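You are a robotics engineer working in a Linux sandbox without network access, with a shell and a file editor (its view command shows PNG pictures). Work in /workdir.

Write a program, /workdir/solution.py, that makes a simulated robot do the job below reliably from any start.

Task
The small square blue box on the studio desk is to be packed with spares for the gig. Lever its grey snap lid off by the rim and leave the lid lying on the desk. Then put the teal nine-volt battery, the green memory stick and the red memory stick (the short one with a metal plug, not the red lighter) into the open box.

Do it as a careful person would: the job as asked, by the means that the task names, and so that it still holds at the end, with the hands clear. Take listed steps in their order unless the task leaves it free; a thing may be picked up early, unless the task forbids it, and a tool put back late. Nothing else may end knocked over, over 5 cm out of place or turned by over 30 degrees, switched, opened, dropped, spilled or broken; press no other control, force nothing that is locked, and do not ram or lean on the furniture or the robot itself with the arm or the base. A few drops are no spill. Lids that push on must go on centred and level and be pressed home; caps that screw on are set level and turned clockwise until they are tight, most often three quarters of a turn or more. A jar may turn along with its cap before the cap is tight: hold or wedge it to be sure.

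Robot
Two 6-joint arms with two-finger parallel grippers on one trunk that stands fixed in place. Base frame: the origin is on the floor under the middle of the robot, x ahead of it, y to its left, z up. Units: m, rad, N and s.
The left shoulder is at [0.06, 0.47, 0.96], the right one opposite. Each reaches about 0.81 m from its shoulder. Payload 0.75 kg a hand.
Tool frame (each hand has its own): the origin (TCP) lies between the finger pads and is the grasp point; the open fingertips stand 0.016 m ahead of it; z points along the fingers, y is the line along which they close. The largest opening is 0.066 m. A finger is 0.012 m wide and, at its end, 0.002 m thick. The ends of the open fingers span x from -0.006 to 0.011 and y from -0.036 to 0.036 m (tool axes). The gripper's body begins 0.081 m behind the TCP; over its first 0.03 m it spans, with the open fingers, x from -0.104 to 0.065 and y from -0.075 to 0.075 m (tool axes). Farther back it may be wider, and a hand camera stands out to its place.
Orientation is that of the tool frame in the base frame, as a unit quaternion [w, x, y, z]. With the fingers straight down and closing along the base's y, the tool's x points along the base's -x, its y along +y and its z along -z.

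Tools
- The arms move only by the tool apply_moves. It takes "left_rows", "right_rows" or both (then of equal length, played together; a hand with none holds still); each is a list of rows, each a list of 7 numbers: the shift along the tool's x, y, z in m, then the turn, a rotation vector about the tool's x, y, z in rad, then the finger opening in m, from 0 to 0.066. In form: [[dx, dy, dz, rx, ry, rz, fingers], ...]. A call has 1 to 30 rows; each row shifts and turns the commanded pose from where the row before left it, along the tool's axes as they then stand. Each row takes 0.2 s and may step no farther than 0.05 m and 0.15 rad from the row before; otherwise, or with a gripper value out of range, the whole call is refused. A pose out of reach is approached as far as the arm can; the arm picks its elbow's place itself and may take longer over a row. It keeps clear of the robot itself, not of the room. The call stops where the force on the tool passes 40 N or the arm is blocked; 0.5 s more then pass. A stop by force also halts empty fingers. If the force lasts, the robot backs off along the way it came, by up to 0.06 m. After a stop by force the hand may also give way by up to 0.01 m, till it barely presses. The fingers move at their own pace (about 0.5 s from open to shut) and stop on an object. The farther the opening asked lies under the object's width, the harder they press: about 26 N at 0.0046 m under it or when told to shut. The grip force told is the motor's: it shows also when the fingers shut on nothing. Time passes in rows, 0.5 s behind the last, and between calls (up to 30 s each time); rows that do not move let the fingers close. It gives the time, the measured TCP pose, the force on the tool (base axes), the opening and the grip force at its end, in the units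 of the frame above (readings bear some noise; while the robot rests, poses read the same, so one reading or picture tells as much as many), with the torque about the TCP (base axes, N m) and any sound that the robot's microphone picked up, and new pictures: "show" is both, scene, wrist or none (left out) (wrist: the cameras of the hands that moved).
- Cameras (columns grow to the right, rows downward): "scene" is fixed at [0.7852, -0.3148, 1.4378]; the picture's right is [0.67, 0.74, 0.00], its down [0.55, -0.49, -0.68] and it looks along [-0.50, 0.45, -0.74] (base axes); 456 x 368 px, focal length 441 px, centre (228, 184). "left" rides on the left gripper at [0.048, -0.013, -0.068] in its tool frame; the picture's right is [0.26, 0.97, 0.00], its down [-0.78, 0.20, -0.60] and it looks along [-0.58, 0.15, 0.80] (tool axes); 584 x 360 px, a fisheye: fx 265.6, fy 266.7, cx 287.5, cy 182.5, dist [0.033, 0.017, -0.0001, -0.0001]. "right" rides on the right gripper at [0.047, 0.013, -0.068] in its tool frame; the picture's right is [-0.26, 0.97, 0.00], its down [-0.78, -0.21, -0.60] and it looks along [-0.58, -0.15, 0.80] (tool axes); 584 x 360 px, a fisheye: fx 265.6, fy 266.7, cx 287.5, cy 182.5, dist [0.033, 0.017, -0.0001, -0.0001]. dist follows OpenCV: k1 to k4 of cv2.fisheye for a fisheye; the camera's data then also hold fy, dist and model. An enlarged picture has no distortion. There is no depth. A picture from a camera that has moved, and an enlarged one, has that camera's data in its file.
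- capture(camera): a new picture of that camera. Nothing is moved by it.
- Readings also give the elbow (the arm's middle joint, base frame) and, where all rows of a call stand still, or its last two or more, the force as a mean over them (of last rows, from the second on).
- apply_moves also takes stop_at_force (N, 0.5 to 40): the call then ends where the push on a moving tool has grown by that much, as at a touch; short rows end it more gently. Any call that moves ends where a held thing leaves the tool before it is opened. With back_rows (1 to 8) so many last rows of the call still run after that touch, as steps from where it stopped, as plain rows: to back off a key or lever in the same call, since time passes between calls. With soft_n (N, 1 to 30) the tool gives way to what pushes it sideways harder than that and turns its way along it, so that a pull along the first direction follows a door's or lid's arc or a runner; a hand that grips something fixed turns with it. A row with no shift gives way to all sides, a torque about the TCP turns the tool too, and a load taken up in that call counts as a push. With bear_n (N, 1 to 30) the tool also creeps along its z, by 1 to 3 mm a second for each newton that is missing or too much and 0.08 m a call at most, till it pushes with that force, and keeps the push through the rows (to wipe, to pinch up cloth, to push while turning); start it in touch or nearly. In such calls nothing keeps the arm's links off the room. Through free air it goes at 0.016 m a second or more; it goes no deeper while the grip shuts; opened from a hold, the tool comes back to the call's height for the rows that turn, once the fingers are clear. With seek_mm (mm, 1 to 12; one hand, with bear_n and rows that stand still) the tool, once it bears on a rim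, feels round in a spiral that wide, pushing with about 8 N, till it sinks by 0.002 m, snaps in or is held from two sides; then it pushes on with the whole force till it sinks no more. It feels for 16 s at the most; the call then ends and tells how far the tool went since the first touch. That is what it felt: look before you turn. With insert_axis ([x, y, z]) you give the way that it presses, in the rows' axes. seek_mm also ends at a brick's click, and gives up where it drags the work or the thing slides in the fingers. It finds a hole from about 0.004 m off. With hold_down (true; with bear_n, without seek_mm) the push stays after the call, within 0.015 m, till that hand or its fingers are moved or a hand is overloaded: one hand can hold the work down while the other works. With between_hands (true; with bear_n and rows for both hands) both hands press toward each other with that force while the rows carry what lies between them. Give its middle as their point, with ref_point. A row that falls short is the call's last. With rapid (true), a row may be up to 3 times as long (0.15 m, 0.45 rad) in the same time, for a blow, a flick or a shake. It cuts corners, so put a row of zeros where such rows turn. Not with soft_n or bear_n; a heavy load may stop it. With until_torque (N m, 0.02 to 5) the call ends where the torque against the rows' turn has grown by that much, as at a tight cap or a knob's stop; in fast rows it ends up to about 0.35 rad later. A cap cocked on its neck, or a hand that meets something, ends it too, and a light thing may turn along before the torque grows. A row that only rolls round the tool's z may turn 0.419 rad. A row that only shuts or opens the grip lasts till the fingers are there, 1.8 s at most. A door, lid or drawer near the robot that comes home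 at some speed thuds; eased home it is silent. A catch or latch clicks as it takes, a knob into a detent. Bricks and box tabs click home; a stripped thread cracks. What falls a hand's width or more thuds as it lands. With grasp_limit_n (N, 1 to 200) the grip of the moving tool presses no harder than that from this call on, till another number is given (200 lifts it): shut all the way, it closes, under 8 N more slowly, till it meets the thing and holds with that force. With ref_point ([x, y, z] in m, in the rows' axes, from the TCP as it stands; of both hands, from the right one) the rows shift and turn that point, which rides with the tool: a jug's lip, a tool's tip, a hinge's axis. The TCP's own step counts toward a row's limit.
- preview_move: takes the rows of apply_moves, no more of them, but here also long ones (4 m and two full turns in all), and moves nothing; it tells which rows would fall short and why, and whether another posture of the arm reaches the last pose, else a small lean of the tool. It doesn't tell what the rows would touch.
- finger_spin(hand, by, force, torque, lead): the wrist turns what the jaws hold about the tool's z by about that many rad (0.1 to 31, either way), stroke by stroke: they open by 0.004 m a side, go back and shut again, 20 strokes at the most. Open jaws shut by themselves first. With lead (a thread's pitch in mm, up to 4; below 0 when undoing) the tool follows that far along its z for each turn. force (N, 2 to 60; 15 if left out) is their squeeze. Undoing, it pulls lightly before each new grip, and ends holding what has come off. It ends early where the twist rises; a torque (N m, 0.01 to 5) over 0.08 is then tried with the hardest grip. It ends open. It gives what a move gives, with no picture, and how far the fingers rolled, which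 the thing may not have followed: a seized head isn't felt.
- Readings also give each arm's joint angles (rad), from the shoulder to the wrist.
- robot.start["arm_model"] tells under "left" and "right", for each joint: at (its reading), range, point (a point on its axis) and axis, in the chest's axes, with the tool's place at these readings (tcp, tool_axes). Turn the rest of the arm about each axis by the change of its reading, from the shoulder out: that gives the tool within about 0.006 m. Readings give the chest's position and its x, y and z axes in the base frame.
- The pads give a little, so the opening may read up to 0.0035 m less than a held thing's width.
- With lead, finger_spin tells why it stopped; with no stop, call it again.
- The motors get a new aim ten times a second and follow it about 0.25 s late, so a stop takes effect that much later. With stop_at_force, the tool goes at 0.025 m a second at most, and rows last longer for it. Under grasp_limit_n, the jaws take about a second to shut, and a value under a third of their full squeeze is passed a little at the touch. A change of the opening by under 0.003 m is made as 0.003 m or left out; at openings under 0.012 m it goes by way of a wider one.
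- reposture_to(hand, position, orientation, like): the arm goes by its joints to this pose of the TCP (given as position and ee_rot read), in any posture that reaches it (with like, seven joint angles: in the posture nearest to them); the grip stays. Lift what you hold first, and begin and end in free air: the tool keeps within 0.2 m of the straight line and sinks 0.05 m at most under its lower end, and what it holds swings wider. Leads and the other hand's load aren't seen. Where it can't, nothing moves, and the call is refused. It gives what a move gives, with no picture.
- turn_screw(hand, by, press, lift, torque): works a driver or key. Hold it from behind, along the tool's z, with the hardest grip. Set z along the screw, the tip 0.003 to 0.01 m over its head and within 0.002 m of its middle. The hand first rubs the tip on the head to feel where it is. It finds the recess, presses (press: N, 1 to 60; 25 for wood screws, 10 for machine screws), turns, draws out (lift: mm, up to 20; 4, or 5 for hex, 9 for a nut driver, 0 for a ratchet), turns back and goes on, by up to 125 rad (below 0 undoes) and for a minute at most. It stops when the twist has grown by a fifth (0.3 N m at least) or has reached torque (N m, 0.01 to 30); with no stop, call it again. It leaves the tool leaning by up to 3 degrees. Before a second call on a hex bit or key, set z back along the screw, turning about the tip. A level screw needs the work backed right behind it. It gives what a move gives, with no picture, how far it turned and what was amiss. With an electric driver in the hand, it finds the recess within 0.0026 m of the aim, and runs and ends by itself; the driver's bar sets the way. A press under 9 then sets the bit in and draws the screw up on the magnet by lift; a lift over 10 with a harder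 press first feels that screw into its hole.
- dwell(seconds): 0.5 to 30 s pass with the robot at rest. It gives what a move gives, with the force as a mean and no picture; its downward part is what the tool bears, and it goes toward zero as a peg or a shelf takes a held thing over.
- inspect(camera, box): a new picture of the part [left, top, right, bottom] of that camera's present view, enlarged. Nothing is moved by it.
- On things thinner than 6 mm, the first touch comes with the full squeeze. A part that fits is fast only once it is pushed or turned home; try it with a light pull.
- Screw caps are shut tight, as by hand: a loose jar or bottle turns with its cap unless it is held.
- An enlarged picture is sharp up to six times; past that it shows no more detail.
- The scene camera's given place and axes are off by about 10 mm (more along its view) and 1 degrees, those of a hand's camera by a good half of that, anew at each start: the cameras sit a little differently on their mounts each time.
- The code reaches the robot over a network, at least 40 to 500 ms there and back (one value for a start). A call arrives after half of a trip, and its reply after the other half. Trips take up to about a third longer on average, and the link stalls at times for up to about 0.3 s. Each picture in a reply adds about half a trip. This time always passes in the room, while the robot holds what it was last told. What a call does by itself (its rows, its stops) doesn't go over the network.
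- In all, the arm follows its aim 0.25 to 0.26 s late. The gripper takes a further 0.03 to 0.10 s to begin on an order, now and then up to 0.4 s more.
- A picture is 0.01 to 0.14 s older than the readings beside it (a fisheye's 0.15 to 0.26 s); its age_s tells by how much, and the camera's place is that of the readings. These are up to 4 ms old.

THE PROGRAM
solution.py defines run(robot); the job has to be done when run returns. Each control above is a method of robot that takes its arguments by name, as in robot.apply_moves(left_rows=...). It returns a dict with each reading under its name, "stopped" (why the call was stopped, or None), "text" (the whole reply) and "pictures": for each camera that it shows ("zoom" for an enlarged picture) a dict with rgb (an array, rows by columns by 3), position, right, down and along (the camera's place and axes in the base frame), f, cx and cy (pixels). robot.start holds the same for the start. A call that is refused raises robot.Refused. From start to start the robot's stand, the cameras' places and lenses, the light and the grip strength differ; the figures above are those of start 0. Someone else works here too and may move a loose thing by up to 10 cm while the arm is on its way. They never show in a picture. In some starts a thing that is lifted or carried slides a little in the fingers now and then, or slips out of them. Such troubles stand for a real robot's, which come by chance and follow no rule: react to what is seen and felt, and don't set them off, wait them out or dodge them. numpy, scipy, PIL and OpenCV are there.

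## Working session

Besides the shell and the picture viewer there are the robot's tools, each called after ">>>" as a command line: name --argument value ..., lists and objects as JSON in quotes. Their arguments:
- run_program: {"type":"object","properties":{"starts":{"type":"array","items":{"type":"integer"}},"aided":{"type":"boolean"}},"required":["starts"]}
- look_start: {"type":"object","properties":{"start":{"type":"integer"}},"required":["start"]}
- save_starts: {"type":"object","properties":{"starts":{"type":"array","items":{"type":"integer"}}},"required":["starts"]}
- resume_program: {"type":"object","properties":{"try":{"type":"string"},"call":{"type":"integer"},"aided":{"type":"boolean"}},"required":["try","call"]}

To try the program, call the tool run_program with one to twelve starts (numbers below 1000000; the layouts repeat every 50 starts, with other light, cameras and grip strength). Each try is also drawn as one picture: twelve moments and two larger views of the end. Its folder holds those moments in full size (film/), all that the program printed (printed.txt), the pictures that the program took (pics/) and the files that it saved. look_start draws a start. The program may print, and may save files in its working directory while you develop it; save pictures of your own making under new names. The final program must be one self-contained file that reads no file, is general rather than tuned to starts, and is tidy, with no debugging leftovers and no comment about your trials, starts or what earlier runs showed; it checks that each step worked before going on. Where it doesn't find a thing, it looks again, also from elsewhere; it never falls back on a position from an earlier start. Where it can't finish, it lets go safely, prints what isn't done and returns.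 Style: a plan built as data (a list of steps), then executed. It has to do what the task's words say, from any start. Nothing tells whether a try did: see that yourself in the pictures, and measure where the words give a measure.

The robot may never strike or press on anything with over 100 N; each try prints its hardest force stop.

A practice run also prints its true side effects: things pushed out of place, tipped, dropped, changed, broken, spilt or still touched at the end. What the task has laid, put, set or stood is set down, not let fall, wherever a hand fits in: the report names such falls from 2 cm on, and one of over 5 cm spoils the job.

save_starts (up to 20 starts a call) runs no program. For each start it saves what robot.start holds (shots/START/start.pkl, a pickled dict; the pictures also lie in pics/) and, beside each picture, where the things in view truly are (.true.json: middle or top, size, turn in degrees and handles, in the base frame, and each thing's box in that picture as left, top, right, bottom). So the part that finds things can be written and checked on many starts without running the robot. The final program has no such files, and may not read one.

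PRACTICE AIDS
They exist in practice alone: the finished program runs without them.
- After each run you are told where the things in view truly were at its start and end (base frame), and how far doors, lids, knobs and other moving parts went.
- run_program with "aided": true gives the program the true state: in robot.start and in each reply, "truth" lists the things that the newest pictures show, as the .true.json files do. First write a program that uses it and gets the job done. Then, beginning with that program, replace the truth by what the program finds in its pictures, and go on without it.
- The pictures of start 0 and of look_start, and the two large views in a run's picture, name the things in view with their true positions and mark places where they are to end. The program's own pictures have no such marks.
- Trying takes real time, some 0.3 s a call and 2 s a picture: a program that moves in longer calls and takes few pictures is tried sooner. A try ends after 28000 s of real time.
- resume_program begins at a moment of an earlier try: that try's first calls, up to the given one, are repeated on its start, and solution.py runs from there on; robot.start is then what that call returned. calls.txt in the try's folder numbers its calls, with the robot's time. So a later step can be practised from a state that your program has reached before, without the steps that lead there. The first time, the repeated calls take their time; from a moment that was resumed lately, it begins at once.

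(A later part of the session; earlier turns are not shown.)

```bash
cd /workdir && cat src/b_robot.py | head -520
```

```text
# ---------------------------------------------------------------- bare places on the desk

DESK_CELL = 0.003
DESK_PATCH = grid(*[np.arange(-0.24, 0.2401, DESK_CELL)] * 2, [0.0])[:, :, 0]


def bare_desk(sights):
    """A map around the box, from (view, box pose) pairs: 1 where the desk is bare, 0.5 where unseen."""
    radius = np.linalg.norm(DESK_PATCH, axis=-1)
    ring = (radius > 0.055) & (radius < 0.085)
    bare = np.full(radius.shape, -1.0)
    for view, box in sights:
        view.hide(box.shape.solids(box.pose, 0.004))
        pixels = view.pixels_of(box.pose[:3, 3] + DESK_PATCH)
        seen = view.sample(view.clear, pixels) > 0.99
        if (seen & ring).sum() < 100:
            continue
        a, b, light = (view.sample(channel, pixels) for channel in view.hue)
        like_desk = seen
        for channel, tolerance in ((a, 0.35), (b, 0.15), (np.log(light + 8), 0.85)):
            like_desk = like_desk & (abs(channel - np.median(channel[seen & ring])) < tolerance)
        slope = np.linalg.norm(np.gradient(view.sample(view.tone, pixels), axis=(0, 1)), axis=(0, 3))
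        smooth = like_desk & (slope < 0.6)
        _, regions = cv2.connectedComponents(smooth.astype(np.uint8), connectivity=4)
        joined = smooth & np.isin(regions, regions[ring])
        bare = np.where(seen, np.maximum(bare, joined), bare)
    return np.where(radius < 0.05, 0, np.where(bare < 0, 0.5, bare))


def bare_spots(bare, radius, wanted):
    """Offsets from the box, ordered by how bare the desk is around them and how near they are to `wanted`."""
    cells = int(radius / DESK_CELL)
    disc = cv2.getStructuringElement(cv2.MORPH_ELLIPSE, (2 * cells + 1,) * 2).astype(float)
    share = cv2.filter2D(bare, -1, disc / disc.sum(), borderType=cv2.BORDER_CONSTANT)
    cost = (1 - share + 3 * np.linalg.norm(DESK_PATCH - wanted, axis=-1))[::2, ::2].ravel()
    good = share[::2, ::2].ravel() > 0.6
    return DESK_PATCH[::2, ::2].reshape(-1, 3)[good][np.argsort(cost[good])]


# ---------------------------------------------------------------- the arms

FULL_OPENING = 0.066
SPARE_REACH = 0.042  # nearer to full stretch, the joints' friction reads as a large force
SPARE_LEAD = np.array([3, 6, 0, 6, 12, 12, 12]) / 1000


def aimed(azimuth, pitch, roll=0):
    """Fingers toward the azimuth and `pitch` degrees below the horizon. At roll 0 the jaws close level."""
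    return yawed(azimuth) @ turn([0, np.radians(pitch - 90), 0]) @ np.diag([-1.0, 1, -1]) @ yawed(roll)


def tips_at(rotation, place):
    return pose(rotation, place - rotation @ TIP)


def backed_off(tool, distance):
    return shifted(tool, -distance * tool[:3, 2])


class Arm:
    """What is known of one arm. Poses are in the base frame as this arm's own camera sees it."""

    def __init__(self, name, start):
        model = start["arm_model"][name]
        self.name, self.side = name, 1 if name == "left" else -1
        self.chain = np.vstack([model["point"], model["tcp"]]) + start["chest position"]
        self.axes, self.chain_angles = np.array(model["axis"]), np.array(model["at"])
        self.shoulder, elbow, wrist, tcp = self.chain[[1, 3, 5, 7]]
        self.span = np.linalg.norm(elbow - self.shoulder) + np.linalg.norm(wrist - elbow)
        self.hand_length = np.linalg.norm(tcp - wrist)
        self.read(start)
        self.command, self.opening = self.reading, float(np.clip(self.width, 0, FULL_OPENING))
        self.mount = inverse(self.reading) @ View(start["pictures"][name]).pose
        self.level = np.eye(3)
        self.load = None

    def read(self, reply):
        w, x, y, z = reply[self.name + "_ee_rot"]
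        self.reading = pose(Rotation.from_quat([x, y, z, w]).as_matrix(), reply[self.name + "_position"])
        self.angles = np.array(reply[self.name + "_joint angles"])
        self.width, self.squeeze = reply[self.name + "_gripper_width"], reply[self.name + "_finger_force"]

    @property
    def tool(self):
        return pose(self.level @ self.reading[:3, :3], self.reading[:3, 3])

    def jacobian(self, angles):
        chain, axes = self.chain.copy(), self.axes.copy()
        for j, angle in enumerate(angles - self.chain_angles):
            rotation = turn(axes[j] * angle)
            chain[j:], axes[j:] = chain[j] + (chain[j:] - chain[j]) @ rotation.T, axes[j:] @ rotation.T
        return np.hstack([np.cross(axes, chain[-1] - chain[:-1]), axes]).T

    def command_for(self, goal):
        """The command that brings the tool to the goal, though each joint trails it by its friction and sag."""
        goal, angles = pose(self.level.T @ goal[:3, :3], goal[:3, 3]), self.angles
        lead = np.linalg.pinv(self.jacobian(angles), 0.01) @ twist(self.reading, self.command)
        for _ in range(10):
            jacobian = self.jacobian(angles)
            way = np.linalg.pinv(jacobian, 0.01) @ twist(self.reading, goal)
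            angles = angles + way / 10
        reach = np.linalg.norm(backed_off(goal, self.hand_length)[:2, 3] - self.shoulder[:2])
        onward = np.array([2.5, 21 - 25 * reach, 0, 7, 0, 0, 0]) / 1000
        back = np.array([-2.0, 19 - 100 * reach, 0, -7, 0, 0, 0]) / 1000
        lead = np.clip(lead, back - SPARE_LEAD, onward + SPARE_LEAD)
        lead = np.where((way > 0.001) & (onward > 0), np.maximum(lead, onward), lead)
        lead = np.where((way < -0.001) & (back < 0), np.minimum(lead, back), lead)
        return nudged(goal, jacobian @ lead)

    def turn_to(self, goal):
        """The turn from the command to the goal, in the tool's axes; the long way round where the wrist would jam."""
        short = Rotation.from_matrix(self.command[:3, :3].T @ goal[:3, :3]).as_rotvec()
        about_up = self.command[2, :3] @ short
        jams = abs(about_up) > 1 and abs(self.side * self.angles[6] + about_up) > np.pi
        return short - 2 * np.pi * unit(short) * jams

    def bearing(self, place):
        return np.degrees(np.arctan2(*(place - self.shoulder)[1::-1]))

    def reaches(self, tool, spare=SPARE_REACH):
        return np.linalg.norm(backed_off(tool, self.hand_length)[:3, 3] - self.shoulder) < self.span - spare

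    def steepest(self, place, azimuth):
        """The steepest pitch at which the fingertips reach the place and a little above it, or 0."""
        if abs(wrapped(azimuth - self.bearing(place))) > 100:
            return 0
        pitches = np.arange(42, 91, 2)
        fingers = np.exp(1j * np.radians(azimuth)) * np.cos(np.radians(pitches))
        fingers = np.c_[fingers.real, fingers.imag, -np.sin(np.radians(pitches))]
        wrists = place + 0.05 * UP - (self.hand_length + TIP_Z) * fingers
        return int(pitches[np.linalg.norm(wrists - self.shoulder, axis=1) < self.span - SPARE_REACH].max(initial=0))

    def view(self, picture):
        view = View(picture)
        view.pose = self.tool @ self.mount
        view.hide([moved_solid(self.tool, solid) for solid in finger_solids(max(self.width, 0))])
        return view

    def level_by(self, upright_thing):
        """Corrects the hand's tilt from a thing that stands upright, and gives that thing's corrected pose."""
        tilt = turn(np.cross(upright_thing[:3, 2], UP))
        in_tool = inverse(self.tool) @ upright_thing
        self.level = tilt @ self.level
        return self.tool @ in_tool

    @property
    def is_borne(self):
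        """Whether something keeps the tool from sinking."""
        return (self.reading - self.command)[2, 3] > 0.008

    @property
    def holds_something(self):
        return self.squeeze > 3 and self.width > 0.003

    def holds(self, width):
        return self.holds_something and abs(self.width - width) < 0.006


# ---------------------------------------------------------------- planning grips and placings

Thing = namedtuple("Thing", "name shapes")
Grip = namedtuple("Grip", "angle pitch")
Load = namedtuple("Load", "shape in_tool width pitch taken_at")
Relay = namedtuple("Relay", "merit arm grip offset rotation")

INNER_HALF, RIM, BOX_FLOOR = 0.033, 0.042, 0.004
LEAST_PACKING_PITCH = 64
NARROW, WIDE = 0.012, 0.022  # how much wider than the item the jaws stand as they close in


def crosswise(grip):
    """Whether the jaws close on the item's ends rather than on its long sides."""
    return abs(wrapped(grip.angle, 180)) > 45


def grip_width(item, grip):
    return item.shape.size[0 if crosswise(grip) else 1]


def grip_pose(item, grip):
    """The tool's pose for the grip, with the lowest corner of the fingertips just over the item's underside."""
    rotation = aimed(heading(item.pose) + grip.angle, grip.pitch)
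    height = max(item.shape.size[2] - 0.012, 0.002) + abs(rotation[2, 0]) * (TIP_FRONT - TIP[0])
    return tips_at(rotation, item.pose[:3, 3] + height * UP)


def finger_backs(opening):
    """Points on the outer edges of the fingers' ends."""
    depth = np.arange(0, 0.05, 0.002)[:, None]
    return np.vstack([[x, side * (opening / 2 + 0.0005), TIP_Z] + depth * [flare, side * FLARE_OUT, -1]
                      for side in (-1, 1) for x, flare in ((TIP_FRONT, FLARE_FRONT), (TIP_BACK, -FLARE_BACK))])


def crowded(item, grip, obstacles, spare=NARROW, margin=0.0):
    """Whether the open fingers would come within the margin of one of the obstacles."""
    points = carry(grip_pose(item, grip), finger_backs(grip_width(item, grip) + spare))
    return any(((points @ normals.T) < offsets + margin).all(1).any() for normals, offsets in obstacles)


def best_grip(arm, item, obstacles, sides):
    """The grip that best combines steep fingers with jaws square to the item's long sides, or None."""
    def merit(grip):
        return (min(grip.pitch, 56) + 0.1 * grip.pitch - 0.6 * abs(wrapped(grip.angle, 90))
                - 10 * crosswise(grip) - 30 * crowded(item, grip, obstacles))

    options = [Grip(side + skew, arm.steepest(item.pose[:3, 3], heading(item.pose) + side + skew))
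               for side in sides for skew in range(-24, 25, 6)]
    return max((grip for grip in options if grip.pitch), key=merit, default=None)


def packing_grip(arm, item, box):
    """A grip with which the arm can both take the item and lower it level into the box, or None."""
    at_box = arm.steepest(box.pose[:3, 3], arm.bearing(box.pose[:3, 3])) - 2
    options = [Grip(side, min(arm.steepest(item.pose[:3, 3], heading(item.pose) + side), at_box)) for side in (0, 180)]
    best = max(options, key=lambda grip: grip.pitch)
    return best if best.pitch >= LEAST_PACKING_PITCH else None


def relays(arm, grip, item, packer, box, bare):
    """The ways in which the arm can move the item to a bare spot from which the packer can pack it."""
    offsets, walls = bare_spots(bare, 0.04, [-0.075, -0.05 * packer.side, 0]), box.shape.solids(box.pose)
    square = 90 * round(grip.angle / 90)
    for rank, offset in enumerate(offsets[abs(offsets @ box.pose[:3, :3]).max(1) > 0.076][:150]):
        place = box.pose[:3, 3] + offset
        for azimuth in range(-150, 151, 10):
            pitch = min(arm.steepest(place, azimuth), grip.pitch + 8)
            there = item._replace(pose=pose(yawed(azimuth - square), place))
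            onward = pitch >= 50 and packing_grip(packer, there, box)
            if onward:
                tight = any(crowded(there, one, walls, WIDE, 0.01) for one in (onward, Grip(square, pitch)))
                merit = (min(pitch, 64) + 0.5 * min(onward.pitch, 80) - 0.3 * rank - 0.3 * abs(grip.angle - square)
                         - 40 * tight)
                yield Relay(merit, arm, grip._replace(pitch=min(grip.pitch, pitch)), offset, aimed(azimuth, pitch))


def resting(load, rotation, place):
    """The tool's pose that has the load's middle over the place, and its lowest corner at that height."""
    held = pose(rotation) @ load.in_tool
    middle, corners = carry(held, load.shape.middle), carry(held, load.shape.corners)
    return pose(rotation, place - np.r_[middle[:2], corners[:, 2].min()])


def near_walls(box, eye):
    """Those walls of the open box that stand between the eye and its inside."""
    sides = [box @ pose(yawed(yaw)) for yaw in range(0, 360, 90)]
    wall = cuboid([INNER_HALF - 0.001, -0.06, -0.01], [0.06, 0.06, RIM])
    return [moved_solid(side, wall) for side in sides if carry(inverse(side), eye)[0] > INNER_HALF]


def packing_pose(arm, load, box, bed):
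    """The tool's pose in the box's frame that sets the load on the bed with the most room to the walls."""
    fingers, options = finger_backs(load.width + 0.005), []
    for azimuth in range(-180, 180, 10):
        swing = abs(wrapped(heading(box) + azimuth - arm.bearing(box[:3, 3])))
        for gap, slant in product(np.arange(0.002, 0.015, 0.003), (0, 4, 8)) if swing < 95 else ():
            tool = resting(load, aimed(azimuth, load.pitch - slant), (bed + gap) * UP)
            body, tips = carry(tool @ load.in_tool, load.shape.corners), carry(tool, fingers)
            points = np.vstack([body + 0.003, body - 0.003, tips[tips[:, 2] < RIM + 0.002]])[:, :2]
            room = INNER_HALF - np.ptp(points, axis=0).max() / 2
            tool = shifted(tool, -np.r_[points.max(0) + points.min(0), 0] / 2)
            if arm.reaches(shifted(box @ tool, 0.05 * UP), SPARE_REACH - 0.004):
                options.append((min(room, 0.006) - 0.25 * gap - 4e-4 * slant - 1e-5 * swing, tool))
    if not options:
        raise Setback("the box is out of reach")
    return max(options, key=lambda option: option[0])[1]


# ---------------------------------------------------------------- planning the levering

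# Ways of the left and the right lower fingertip, as (out from the box's middle, over the desk) in mm.
TO_THE_RIMS = np.array([[(85, 110), (75, 120)], [(65, 65), (60, 82)], [(48, 41), (45, 60)],
                        [(38.5, 32), (39.5, 47.5)]]) / 1000
WEDGE_OPENING, LEAST_BITE, PINCHED_RIM = 0.045, 0.012, 0.018
CARRIED_RIM = 0.1  # the height at which the hanging lid's lowest corner clears the box
HARDEST_BEARING = 0.04  # how far the two commands together may lie inside the box


def squared(box):
    """The box's pose, turned by quarter turns to lie as nearly along the base's axes as it can."""
    return pose(yawed(wrapped(heading(box), 90)), box[:3, 3])


class Lever:
    """A hand that comes at the box from its own side, one finger over the other, swung by `swing` toward the robot."""

    def __init__(self, arm, box, opening, pitch, swing=0):
        self.arm, self.box, self.opening, self.pitch = arm, box, opening, pitch
        self.rotation = aimed(-arm.side * (90 - swing), pitch, -90 * arm.side)

    @property
    def frame(self):
        return squared(self.box.pose)

    @property
    def axes(self):
        """Along the rim, out from the box and up."""
        return self.frame[:3, :3] * [1, self.arm.side, 1]

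    def at(self, out, height, opening=None):
        """The tool's pose that has the lower fingertip so far out from the box's middle and so high."""
        to_upper = self.rotation[:, 1] * np.sign(self.rotation[2, 1]) * (opening or self.opening) / 2
        return self.frame @ tips_at(self.rotation, [0, out * self.arm.side, height] + to_upper)

    @property
    def tip(self):
        return (self.arm.tool - self.at(0, 0))[:3, 3] @ self.axes

    @property
    def lead(self):
        return (self.arm.command - self.arm.reading)[:3, 3] @ self.axes

    def reaches(self, spare):
        return self.arm.reaches(self.at(0.03, 0.05), spare)

    def advanced(self, inward, lift):
        """The command moved on. A push also deflects the arm along the rim, which is made up for."""
        along = -0.5 * inward - np.clip(0.3 * self.tip[0], -0.001, 0.001)
        return shifted(self.arm.command, self.axes @ [along, -inward, lift])


def levers(left, right, box):
    """The wedge that goes under the near rim, and the pusher that bears on the far one as squarely as it can."""
    wedge = Lever(left, box, WEDGE_OPENING, 32)
    pushers = [Lever(right, box, 0.018, 40, swing) for swing in range(0, 56, 5)]
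    pushers = [p for p in pushers[:8] if p.reaches(0.075)] + [p for p in pushers[7:] if p.reaches(0.03)]
    if not pushers or not wedge.reaches(0.02):
        raise Setback("the box is out of reach")
    return wedge, pushers[0]


def overhang(wedge, pusher):
    """How far the lid stands out over the wedge's tip."""
    return LID.size[1] - 0.001 - wedge.tip[1] - pusher.tip[1]


# ---------------------------------------------------------------- the job

class Setback(Exception):
    """A step did not work out; it may be tried again."""


BOX = Thing("box", (SHUT_BOX, OPEN_BOX))
BOX_LID = Thing("lid", (LID,))
NINE_VOLT = Thing("battery", (BATTERY, BATTERY_ON_EDGE))
GREEN = Thing("green memory stick", (GREEN_STICK,))
RED = Thing("red memory stick", (RED_STICK,))

USUAL_DESK_HEIGHT = 0.75
NEAR, IN_HAND = Spread(0.007, 0.007, 0.04, 0.08), Spread(0.003, 0.003, 0.12, 0.04)
IN_BOX = Spread(0.008, 0.006, 0.15, 0.3)


class Job:
    def __init__(self, robot):
        self.robot = robot
        self.left, self.right = self.arms = Arm("left", robot.start), Arm("right", robot.start)
        self.known, self.ruled_out = {}, set()
        self.desk = USUAL_DESK_HEIGHT
        self.bed = BOX_FLOOR
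        self.searches, self.failed_grips = Counter(), Counter()
        self.to_pack, self.handled = [NINE_VOLT, GREEN, RED], set()

    # ---- moving

    def drive(self, commands, openings=None, step=0.04, rest=0, pictures=False):
        """Moves the hands in straight lines to the commanded poses; gives the robot's last reply."""
        for arm, opening in (openings or {}).items():
            arm.opening = opening
        for _ in range(8):
            turns = {arm: arm.turn_to(goal) for arm, goal in commands.items()}
            count = int(max(max(apart(arm.command, goal) / step, np.linalg.norm(turns[arm]) / 0.12)
                            for arm, goal in commands.items())) + 1
            now, rows = min(count, 30 - rest), {}
            for arm, goal in commands.items():
                shift, own = (goal[:3, 3] - arm.command[:3, 3]) / count, []
                for _ in range(now):
                    own.append([*(shift @ arm.command[:3, :3]), *(turns[arm] / count), arm.opening])
                    arm.command = pose(arm.command[:3, :3] @ turn(turns[arm] / count), arm.command[:3, 3] + shift)
                rows[arm.name + "_rows"] = np.array(own + [[0] * 6 + [arm.opening]] * rest).tolist()
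            reply = self.robot.apply_moves(**rows, show="wrist" if pictures and now == count else "none")
            for arm in self.arms:
                arm.read(reply)
            stop = reply["stopped"] or next((key for key in reply if "out of reach" in key), None)
            if stop:
                for arm in self.arms if reply["stopped"] else commands:
                    arm.command = arm.reading
                if "left the tool" not in stop or any(arm.load for arm in commands):
                    raise Setback(stop)
            elif now == count:
                return reply
        raise Setback("the way is too long")

    def go(self, goals, openings=None, step=0.04, within=None, pictures=False):
        """Brings the tools to the goals, correcting from the readings till they are `within` that distance."""
        sinking = [arm for arm, goal in goals.items()
                   if (arm.tool - goal)[2, 3] > max(0.012, 0.45 * apart(arm.tool, goal))]
        for _ in range(3 if within else 1):
            reply = self.drive({arm: arm.command_for(goal) for arm, goal in goals.items()}, openings, step,
                               rest=1, pictures=pictures and not within)
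            if not within or all(apart(arm.tool, goal) < within or arm.is_borne for arm, goal in goals.items()):
                break
        if pictures and not within:
            # A free descent shows how far the command truly is from where it was reckoned to be.
            for arm in sinking:
                arm.command = shifted(arm.command, np.clip((arm.tool - goals[arm])[:3, 3], -0.004, 0.004))
        return self.look(*goals, reply=reply) if pictures else None

    def set_jaws(self, arm, opening):
        self.drive({arm: arm.command}, {arm: opening}, rest=2)

    def rise(self, arm, height=0.11, step=0.025):
        """Lifts the tool straight up till it is at least that high over the desk."""
        for _ in range(3):
            missing = self.desk + height - arm.tool[2, 3]
            if missing < 0.007:
                break
            goal = shifted(arm.tool, missing * UP)
            while not arm.reaches(goal, 0.02):
                goal = shifted(goal, 0.003 * unit(arm.shoulder - goal[:3, 3]))
            self.go({arm: goal}, step=step)

    def touch_down(self, arm, goal):
        """Lowers the tool to the goal, and on till what it holds comes to rest."""
        for deeper in (0, 0.006, 0.012, 0.018):
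            aim = shifted(goal, -deeper * UP)
            self.go({arm: aim}, step=0.006)
            if (arm.tool - aim)[2, 3] > 0.0025:
                break

    def ease_off(self, arm):
        """Raises the command little by little, till the fingertips just leave what they press on."""
        pressed = arm.reading
        for lead in np.arange(0.002, 0.027, 0.004):
            self.drive({arm: shifted(pressed, lead * UP)}, rest=1)
            if (arm.reading - pressed)[2, 3] > 0.0006:
                break

    def park(self, *arms):
        for arm in arms or self.arms:
            home = pose(aimed(0, 90), [0.3, 0.3 * arm.side, self.desk + 0.24])
            if apart(arm.tool, home) > 0.05:
                self.rise(arm, 0.13)
                arm.level = np.eye(3)
                self.go({arm: home})

    def take_turn(self, arm):
        """Gets the other arm out of the way, and this one high enough to travel."""
        self.park(self.left if arm is self.right else self.right)
        self.rise(arm, 0.12)

    # ---- looking

    def look(self, *arms, reply=None):
        pictures = (reply or {}).get("pictures") or {}
        return {arm: arm.view(pictures.get(arm.name) or self.robot.capture(camera=arm.name)["pictures"][arm.name])
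                for arm in arms}

    def scene(self):
        return View(self.robot.capture(camera="scene")["pictures"]["scene"])

    def spot(self, view, thing, expected=None):
        """The thing in this view, near where it is expected or else anywhere on the desk; or None."""
        floor, doubt = (self.desk, 0.018) if thing is BOX else (self.desk + 0.02, 0.045)
        doubt = doubt if view.fisheye is not None else max(doubt, 0.035)
        stands = lambda seen: abs(seen.pose[2, 3] - floor) < max(doubt, 0.035) and lean(seen.pose) < 20
        near = expected and best_sighting(view, expected.shape, along_the_sight(view, expected.pose), NEAR)
        options = [near] if plausible(near) and stands(near) else []
        if not options or (worth(near) < 0.55 and near.edges < 0.85):
            for shape in (shape for shape in thing.shapes if shape not in self.ruled_out):
                spread = Spread(shape.size[1] / 5, 0.55 * doubt, 0.04, 0.5 if shape.size[0] == shape.size[1] else 2.0)
                seen = best_sighting(view, shape, likely_places(view, shape, floor), spread)
                if convincing(seen) and stands(seen):
                    options.append(seen)
        return max(options, key=worth, default=None)

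    def note(self, arm, view, thing, expected=None):
        """Looks for the thing in a hand's view and remembers it where it is seen."""
        seen = self.spot(view, thing, expected or self.known.get(thing))
        if seen is None:
            return None
        if thing is BOX:
            place = arm.level_by(seen.pose)
            view.pose, self.desk = arm.tool @ arm.mount, self.desk + 0.3 * (place[2, 3] - self.desk)
        else:
            place = pose(seen.pose[:3, :3], carry(seen.pose, seen.shape.middle) - seen.shape.middle)
        self.known[thing] = seen._replace(pose=upright(place))
        return self.known[thing]

    def follow(self, arm, view, thing, before, tolerance):
        """The thing as the hand sees it now, provided that it is still about where it was before."""
        seen = self.note(arm, view, thing, before)
        if seen is None:
            self.known.pop(thing, None)
            raise Setback(f"the {thing.name} is not where it was")
        shift, sight = (seen.pose - before.pose)[:3, 3], unit((seen.pose - view.pose)[:3, 3])
        if np.linalg.norm(shift - 0.5 * (shift @ sight) * sight) > tolerance or seen.shape is not before.shape:
            raise Setback(f"the {thing.name} has moved")
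        return seen

    def glimpse_box(self, view):
        """The box's remembered place, brought up to date if this view happens to show enough of the box."""
        box = self.known[BOX]
        seen = best_sighting(view, box.shape, along_the_sight(view, box.pose), NEAR)
        if convincing(seen) and apart(seen.pose, box.pose) < 0.04:
            self.known[BOX] = seen._replace(pose=upright(seen.pose))
        return self.known[BOX]

    def look_at(self, arm, x, y):
        """Takes the hand to where its camera has this place on the desk in view, and gives that view."""
        for pitch in range(80, 39, -5):
            tool = tips_at(aimed(0, pitch), [x, y, self.desk] - 0.2 * aimed(0, pitch - 10)[:, 2])
            if arm.reaches(tool, 0.055):
                break
        self.take_turn(arm)
        return self.go({arm: tool}, {arm: 0.06}, pictures=True)[arm]

    def find(self, thing):
        """Where the thing is, as last seen or by looking from one place after another."""
```

```bash
cd /workdir && sed -n 520,870p src/b_robot.py
```

```text
        """Where the thing is, as last seen or by looking from one place after another."""
        if thing in self.known:
            return self.known[thing]
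        hint = self.spot(self.scene(), thing) or self.known.get(BOX)
        x, y = hint.pose[:2, 3] if hint else (0.45, 0.0)
        places = [(x, y), (x - 0.04, -y), *product((0.44, 0.36, 0.52), (-0.13, 0.13))]
        self.searches[thing] += 1
        for x, y in np.roll(places, -(self.searches[thing] // 3), axis=0):
            arm = self.left if y > 0.02 else self.right
            view = self.look_at(arm, x, y)
            if self.note(arm, view, thing):
                for other in set(self.to_pack) - set(self.known):
                    seen = self.note(arm, view, other)
                    if seen and seen.shown < 0.85:
                        del self.known[other]
                return self.known[thing]
        raise Setback(f"the {thing.name} is nowhere in sight")

    def survey(self):
        """Looks at the box from above and from the scene camera; gives the box and the map of bare desk."""
        x, y = self.find(BOX).pose[:2, 3]
        view = self.look_at(self.left, x, y + 0.03)
        box = self.note(self.left, view, BOX)
        if box is None:
            del self.known[BOX]
            raise Setback("the box is not where it was")
        scene = self.scene()
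        from_afar = self.spot(scene, BOX, box)
        return box, bare_desk([(view, box)] + ([(scene, from_afar)] if from_afar else []))

    # ---- steps: getting ready

    def calibrate(self):
        """Finds where each hand's camera sits, from the fingertips' outlines at several openings."""
        shots = {arm: [] for arm in self.arms}
        for opening, shift in ((0.06, 0.0), (0.045, -0.02), (0.025, -0.02)):
            reply = self.drive({arm: shifted(arm.command, [shift, 0, 0.005]) for arm in self.arms},
                               dict.fromkeys(self.arms, opening), rest=3, pictures=True)
            for arm in self.arms:
                shots[arm].append((View(reply["pictures"][arm.name]), arm.width))
        for arm in self.arms:
            mount, share = fit_mount(shots[arm], inverse(arm.reading) @ shots[arm][-1][0].pose)
            if share < 0.55:
                raise Setback(f"the {arm.name} camera does not show its fingertips clearly")
            arm.mount = mount

    # ---- steps: the lid

    def open_box(self):
        box, bare = self.survey()
        if box.shape is SHUT_BOX:
            wedge, pusher = levers(self.left, self.right, box)
            self.close_in(wedge, pusher)
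            self.spring_snap(wedge, pusher)
            bite = self.slide_lid(wedge, pusher)
            self.lever_up(wedge)
            self.lay_lid(wedge, bite, bare)
            if self.survey()[0].shape is SHUT_BOX:
                raise Setback("the lid is still on the box")
        self.ruled_out.add(SHUT_BOX)

    def close_in(self, *both):
        """Brings a left fingertip under the near rim and the right ones onto the far rim, looking on the way."""
        for k, places in enumerate(TO_THE_RIMS):
            views = self.go({lever.arm: lever.at(*place) for lever, place in zip(both, places)},
                            {lever.arm: lever.opening for lever in both}, step=0.012 if k else 0.04, pictures=True)
            for lever in both:
                lever.box = self.follow(lever.arm, views[lever.arm], BOX, lever.box, 0.018 if k else 0.05)

    def spring_snap(self, wedge, pusher):
        """Bears on the far rim, against the finger braced under the near one, and lifts till the snap lets go.

        Both fingertips are kept just over the height at which they began, so that the box neither is held
        down nor tips.
        """
        heights = np.array([wedge.tip[2], pusher.tip[2]]) + 0.0015
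        while -wedge.lead[1] - pusher.lead[1] < HARDEST_BEARING:
            wedge_low, pusher_low = heights - [wedge.tip[2], pusher.tip[2]]
            slack = np.clip(0.010 - wedge.lead[2], 0, 0.007) * (wedge_low > 0)
            wedge_lift = 0.001 + slack + np.clip(0.6 * wedge_low, -0.002, 0.002)
            pusher_lift = np.clip(0.001 + 2 * pusher_low, -0.005, 0.005)
            reply = self.drive({self.left: wedge.advanced(0.0012, wedge_lift),
                                self.right: pusher.advanced(0.0012, pusher_lift)},
                               {arm: arm.width for arm in self.arms}, rest=1)
            if "pop" in (reply.get("heard") or "") or overhang(wedge, pusher) > LEAST_BITE:
                return
        raise Setback("the lid's snap did not let go")

    def slide_lid(self, wedge, pusher):
        """Pushes the sprung lid on till it stands out far enough over the left fingertip; gives how far.

        While the lid still sits on its lip, the left jaws narrow, so that the lower finger raises the rim.
        """
        for _ in range(8):
            bite = overhang(wedge, pusher)
            if bite > LEAST_BITE or self.left.squeeze > 12:
                return max(bite, 0.004)
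            if bite < 0.006 and wedge.opening > 0.03:
                wedge.opening -= 0.006
            self.drive({self.left: wedge.advanced(0, 0), self.right: pusher.advanced(0.002, 0)},
                       {self.left: wedge.opening}, rest=1)
        raise Setback("the lid did not come off its lip")

    def lever_up(self, wedge):
        """Pinches the freed rim and lifts it, so that the lid swings up about its far edge and comes away."""
        left, right = self.arms
        self.go({right: shifted(right.tool, 0.02 * UP)}, step=0.02)
        self.go({right: backed_off(shifted(right.tool, 0.04 * UP), 0.05)})
        self.set_jaws(left, min(wedge.opening, 0.034))
        self.set_jaws(left, 0.0)
        left.load = Load(LID, None, PINCHED_RIM, wedge.pitch, left.tool)
        self.go({left: shifted(left.tool, (wedge.at(0, CARRIED_RIM, left.width) - left.tool)[2, 3] * UP)},
                step=0.008, within=0.006)
        self.check_load(left, BOX_LID)

    def lay_lid(self, wedge, bite, bare):
        """Sets the lid's low edge on a bare spot, lowers the rim on the finger under it and draws that out."""
        left, (along, back, _) = self.left, wedge.axes.T
        spot = next((s for s in bare_spots(bare, 0.05, 0.11 * back) if max(s @ back, abs(s @ along)) > 0.09), None)
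        if spot is None:
            raise Setback("there is no room for the lid")
        out = LID.size[1] / 2 - bite
        edge_drop = (LID.size[1] - bite) * np.sin(np.radians(wedge.pitch + 3))
        down = shifted(wedge.at(out, 0, left.width), spot)
        self.go({left: shifted(down, (left.tool - down)[2, 3] * UP)}, step=0.02)
        self.check_load(left, BOX_LID)
        self.go({left: shifted(down, edge_drop * UP)}, step=0.012)
        left.load = None
        self.set_jaws(left, 0.03)
        lowered = shifted(wedge.at(out + 0.006, 0.003, WEDGE_OPENING), spot)
        self.go({left: lowered}, {left: WEDGE_OPENING}, step=0.006)
        self.go({left: shifted(lowered, 0.05 * back)}, step=0.01)
        self.go({left: shifted(lowered, 0.07 * back + 0.025 * UP)}, step=0.015)
        self.known[BOX_LID] = Sighting(LID, shifted(wedge.frame, spot), 1, 1, 1)
        self.known[BOX] = wedge.box._replace(shape=OPEN_BOX)

    def check_lid(self):
        x, y = self.find(BOX).pose[:2, 3]
        view = self.look_at(self.left, x, y + 0.05)
        box, lid = self.follow(self.left, view, BOX, self.known[BOX], 0.04), self.note(self.left, view, BOX_LID)
        if not (lid and lid.edges > 0.65 and 0.065 < apart(lid.pose, box.pose) < 0.21
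                and abs((lid.pose - box.pose)[2, 3]) < 0.025):
            self.known.pop(BOX_LID, None)
            raise Setback("the lid is not seen lying flat on the desk")

    # ---- steps: the spares

    def pack(self, thing):
        inside = thing in self.handled and thing not in self.known and self.look_into_box(self.left, thing)
        if not inside:
            if self.packer(thing) is None:
                self.pass_over(thing)
            arm, grip = self.packer(thing) or (None, None)
            if arm is None:
                raise Setback(f"no hand reaches both the {thing.name} and the box")
            self.pick(arm, thing, grip)
            self.lower_into_box(arm, thing)
            inside = self.look_into_box(arm, thing)
        if not inside:
            raise Setback(f"the {thing.name} is not seen in the box")
        self.bed += thing.shapes[0].size[2]
        self.to_pack.remove(thing)

    def obstacles(self):
        return [solid for thing in (BOX, BOX_LID) if thing in self.known
                for solid in self.known[thing].shape.solids(self.known[thing].pose)]

    def needs_other_grip(self, thing):
        """Where the fingers have twice failed to get at its sides, the thing is next taken by its ends."""
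        return self.failed_grips[thing] % 3 == 2

    def packer(self, thing):
        """The arm and grip with which the thing can go straight into the box, or None."""
        box, item = self.find(BOX), self.find(thing)
        options = [(arm, packing_grip(arm, item, box)) for arm in self.arms if not self.needs_other_grip(thing)]
        options = [(arm, grip) for arm, grip in options if grip and not crowded(item, grip, self.obstacles())]
        return max(options, key=lambda option: option[1].pitch, default=None)

    def pick(self, arm, thing, grip):
        """Closes in on the thing, looking on the way, and lifts it. After a failed grip: narrower and deeper."""
        item, failed = self.known[thing], self.failed_grips[thing]
        width, azimuth = grip_width(item, grip), heading(item.pose) + grip.angle
        spare = NARROW if failed else WIDE
        self.take_turn(arm)
        for distance, tolerance in ((0.11, 0.035), (0.06, 0.02), (0.028, 0.012), (0.012, 0.008), (0, 0.008)):
            self.failed_grips[thing] = failed + (distance < 0.02)
            goal = backed_off(grip_pose(item, grip), distance - 0.002 * min(failed, 2))
            view = self.go({arm: goal}, {arm: min(width + spare, FULL_OPENING)}, 0.04 if distance > 0.1 else 0.012,
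                           within=None if distance else 0.003, pictures=True)[arm]
            item = self.follow(arm, view, thing, item, tolerance)
            half_turns = round(wrapped(azimuth - heading(item.pose) - grip.angle) / 180)
            grip = grip._replace(angle=grip.angle + 180 * half_turns)
            if distance > 0.05 and apart(item.pose, self.known[BOX].pose) < 0.13:
                self.glimpse_box(view)
                spare = NARROW if crowded(item, grip, self.obstacles(), WIDE, 0.005) else spare
                if not failed and crowded(item, grip, self.obstacles()):
                    self.failed_grips[thing] += 1
                    raise Setback(f"there is no room for the fingers beside the {thing.name}")
            if distance < 0.05 and arm.is_borne and (arm.tool - goal)[2, 3] > 0.014:
                raise Setback(f"the fingers do not get at the {thing.name}")
        if (arm.reading - arm.command)[2, 3] > 0.012:
            self.ease_off(arm)
        in_tool = inverse(arm.tool) @ item.pose @ pose(yawed(wrapped(grip.angle, 90)))
        in_tool = shifted(in_tool, [0, -carry(in_tool, item.shape.middle)[1], 0])
        arm.load = Load(item.shape, in_tool, width, grip.pitch, arm.tool)
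        self.handled.add(thing)
        del self.known[thing]
        self.set_jaws(arm, 0.0)
        if not arm.holds(width):
            raise Setback(f"the fingers missed the {thing.name}")
        del self.failed_grips[thing]
        self.rise(arm, max(0.082, arm.tool[2, 3] - self.desk + 0.025), step=0.015)
        self.check_load(arm, thing)

    def check_load(self, arm, thing, view=None):
        """Makes sure that the thing is still held, sees how it lies in the fingers and masks it in the view."""
        if not arm.holds(arm.load.width):
            self.set_jaws(arm, 0.0)
        if not arm.holds(arm.load.width):
            raise Setback(f"the {thing.name} slipped out of the fingers")
        if view:
            seen = best_sighting(view, arm.load.shape, [arm.tool @ arm.load.in_tool] * 3, IN_HAND)
            if plausible(seen):
                arm.load = arm.load._replace(in_tool=inverse(arm.tool) @ seen.pose)
            view.hide(arm.load.shape.solids(arm.tool @ arm.load.in_tool, 0.002))

    def let_go(self, arm):
        self.set_jaws(arm, min(arm.load.width + 0.007, FULL_OPENING))
        left_at = Sighting(arm.load.shape, arm.tool @ arm.load.in_tool, 1, 1, 1)
        arm.load = None
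        self.rise(arm, 0.09)
        return left_at

    def pass_over(self, thing):
        """One hand moves the thing to a bare spot from which a hand can pack it."""
        item, sides = self.find(thing), (90, 270) if self.needs_other_grip(thing) else (0, 90, 180, 270)
        grips = {arm: best_grip(arm, item, self.obstacles(), sides) for arm in self.arms}
        box, bare = self.survey()
        options = [option for arm, packer in product(self.arms, self.arms) if grips[arm]
                   for option in relays(arm, grips[arm], item, packer, box, bare)]
        if not options:
            del self.known[thing]
            self.failed_grips[thing] += self.needs_other_grip(thing)
            raise Setback(f"the {thing.name} cannot be brought within reach")
        _, arm, grip, offset, rotation = max(options, key=lambda option: option.merit)
        self.pick(arm, thing, grip)
        place = self.known[BOX].pose[:3, 3] + offset
        view = self.go({arm: resting(arm.load, rotation, np.r_[place[:2], self.desk + 0.06])},
                       step=0.025, pictures=True)[arm]
        self.check_load(arm, thing, view)
        place = self.glimpse_box(view).pose[:3, 3] + offset
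        goal = resting(arm.load, rotation, np.r_[place[:2], self.desk])
        self.go({arm: shifted(goal, 0.015 * UP)}, step=0.012)
        self.touch_down(arm, goal)
        self.check_load(arm, thing)
        left_at = self.let_go(arm)
        self.known[thing] = left_at._replace(pose=upright(left_at.pose))

    def lower_into_box(self, arm, thing):
        box, depth = self.known[BOX], RIM - self.bed
        for distance, tolerance in ((0.035, 0.04), (0, 0.012)):
            goal = box.pose @ packing_pose(arm, arm.load, box.pose, self.bed)
            view = self.go({arm: backed_off(shifted(goal, (depth + 0.012) * UP), distance)},
                           step=0.025 if distance else 0.012, pictures=True)[arm]
            self.check_load(arm, thing, view)
            box = self.follow(arm, view, BOX, box, tolerance)
        goal = box.pose @ packing_pose(arm, arm.load, box.pose, self.bed)
        self.go({arm: shifted(goal, (depth + 0.002) * UP)}, step=0.008, within=0.0025)
        self.go({arm: goal}, step=0.008, within=0.003)
        self.check_load(arm, thing)
        self.let_go(arm)

    def look_into_box(self, arm, thing):
        """Whether a hand sees the thing inside the box, below the rim."""
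        place = self.find(BOX).pose[:3, 3]
        azimuth = arm.bearing(place)
        tool = tips_at(aimed(azimuth, max(arm.steepest(place + 0.04 * UP, azimuth), 50)), place + 0.085 * UP)
        self.take_turn(arm)
        view = self.go({arm: shifted(tool, yawed(azimuth) @ [-0.015, 0, 0])}, {arm: 0.062}, pictures=True)[arm]
        box = self.follow(arm, view, BOX, self.known[BOX], 0.04).pose
        view.hide(near_walls(box, view.pose[:3, 3]))
        guesses = [box @ pose(yawed(yaw), self.bed * UP) for yaw in range(0, 360, 45)]
        seen = max((best_sighting(view, shape, guesses, IN_BOX) for shape in thing.shapes), key=worth)
        middle = carry(inverse(box) @ seen.pose, seen.shape.middle)
        return plausible(seen) and abs(middle[:2]).max() < INNER_HALF and -0.01 < middle[2] < RIM + 0.005

    # ---- after a setback

    def recover(self):
        """Puts back what is still held and draws the hands out from wherever they are."""
        for arm in self.arms:
            if arm.load:
                self.drive({arm: arm.reading}, rest=3)
                if arm.holds_something and apart(arm.tool, arm.load.taken_at) > 0.012:
                    self.rise(arm, 0.085)
                    self.go({arm: shifted(arm.load.taken_at, 0.04 * UP)}, step=0.025)
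                    self.go({arm: arm.load.taken_at}, step=0.008)
                if arm.holds_something:
                    self.set_jaws(arm, min(arm.width + 0.01, FULL_OPENING))
                arm.load = None
        sideways = [arm for arm in self.arms if arm.tool[2, 3] < self.desk + 0.1 and abs(arm.tool[2, 1]) > 0.5]
        if sideways:
            openings = {arm: max(arm.opening, 0.04) for arm in sideways}
            self.drive({arm: arm.reading for arm in sideways}, openings, rest=2)
            self.go({arm: shifted(arm.tool, 0.045 * arm.tool[:3, 2] * [-1, -1, -0.3]) for arm in sideways}, step=0.015)
        for arm in self.arms:
            self.rise(arm, 0.13)


# A vital step is one without which the later ones cannot be done.
Step = namedtuple("Step", "what action things tries vital")
PLAN = [
    Step("find where the hand cameras sit", Job.calibrate, (), tries=4, vital=True),
    Step("lever the lid off", Job.open_box, (), tries=8, vital=True),
    Step("leave the lid lying on the desk", Job.check_lid, (), tries=2, vital=False),
    Step("put the battery into the box", Job.pack, (NINE_VOLT,), tries=9, vital=False),
    Step("put the green memory stick into the box", Job.pack, (GREEN,), tries=9, vital=False),
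    Step("put the red memory stick into the box", Job.pack, (RED,), tries=9, vital=False),
    Step("take the hands clear", Job.park, (), tries=3, vital=False),
]


def attempt(job, what, action, things=()):
    try:
        action(job, *things)
        return True
    except (Setback, job.robot.Refused, ValueError) as setback:
        print(f"{what}: {setback}")
        return False


def carry_out(job, step):
    for _ in range(step.tries):
        if attempt(job, step.what, step.action, step.things):
            return True
        any(attempt(job, "draw back", Job.recover) for _ in range(3))
    return False


def run(robot):
    job, not_done = Job(robot), []
    for k, step in enumerate(PLAN):
        if not carry_out(job, step):
            not_done += PLAN[k:-1] if step.vital else [step]
            if step.vital:
                carry_out(job, PLAN[-1])
                break
    print("Not done: " + "; ".join(step.what for step in not_done) if not_done else "Done.")
```

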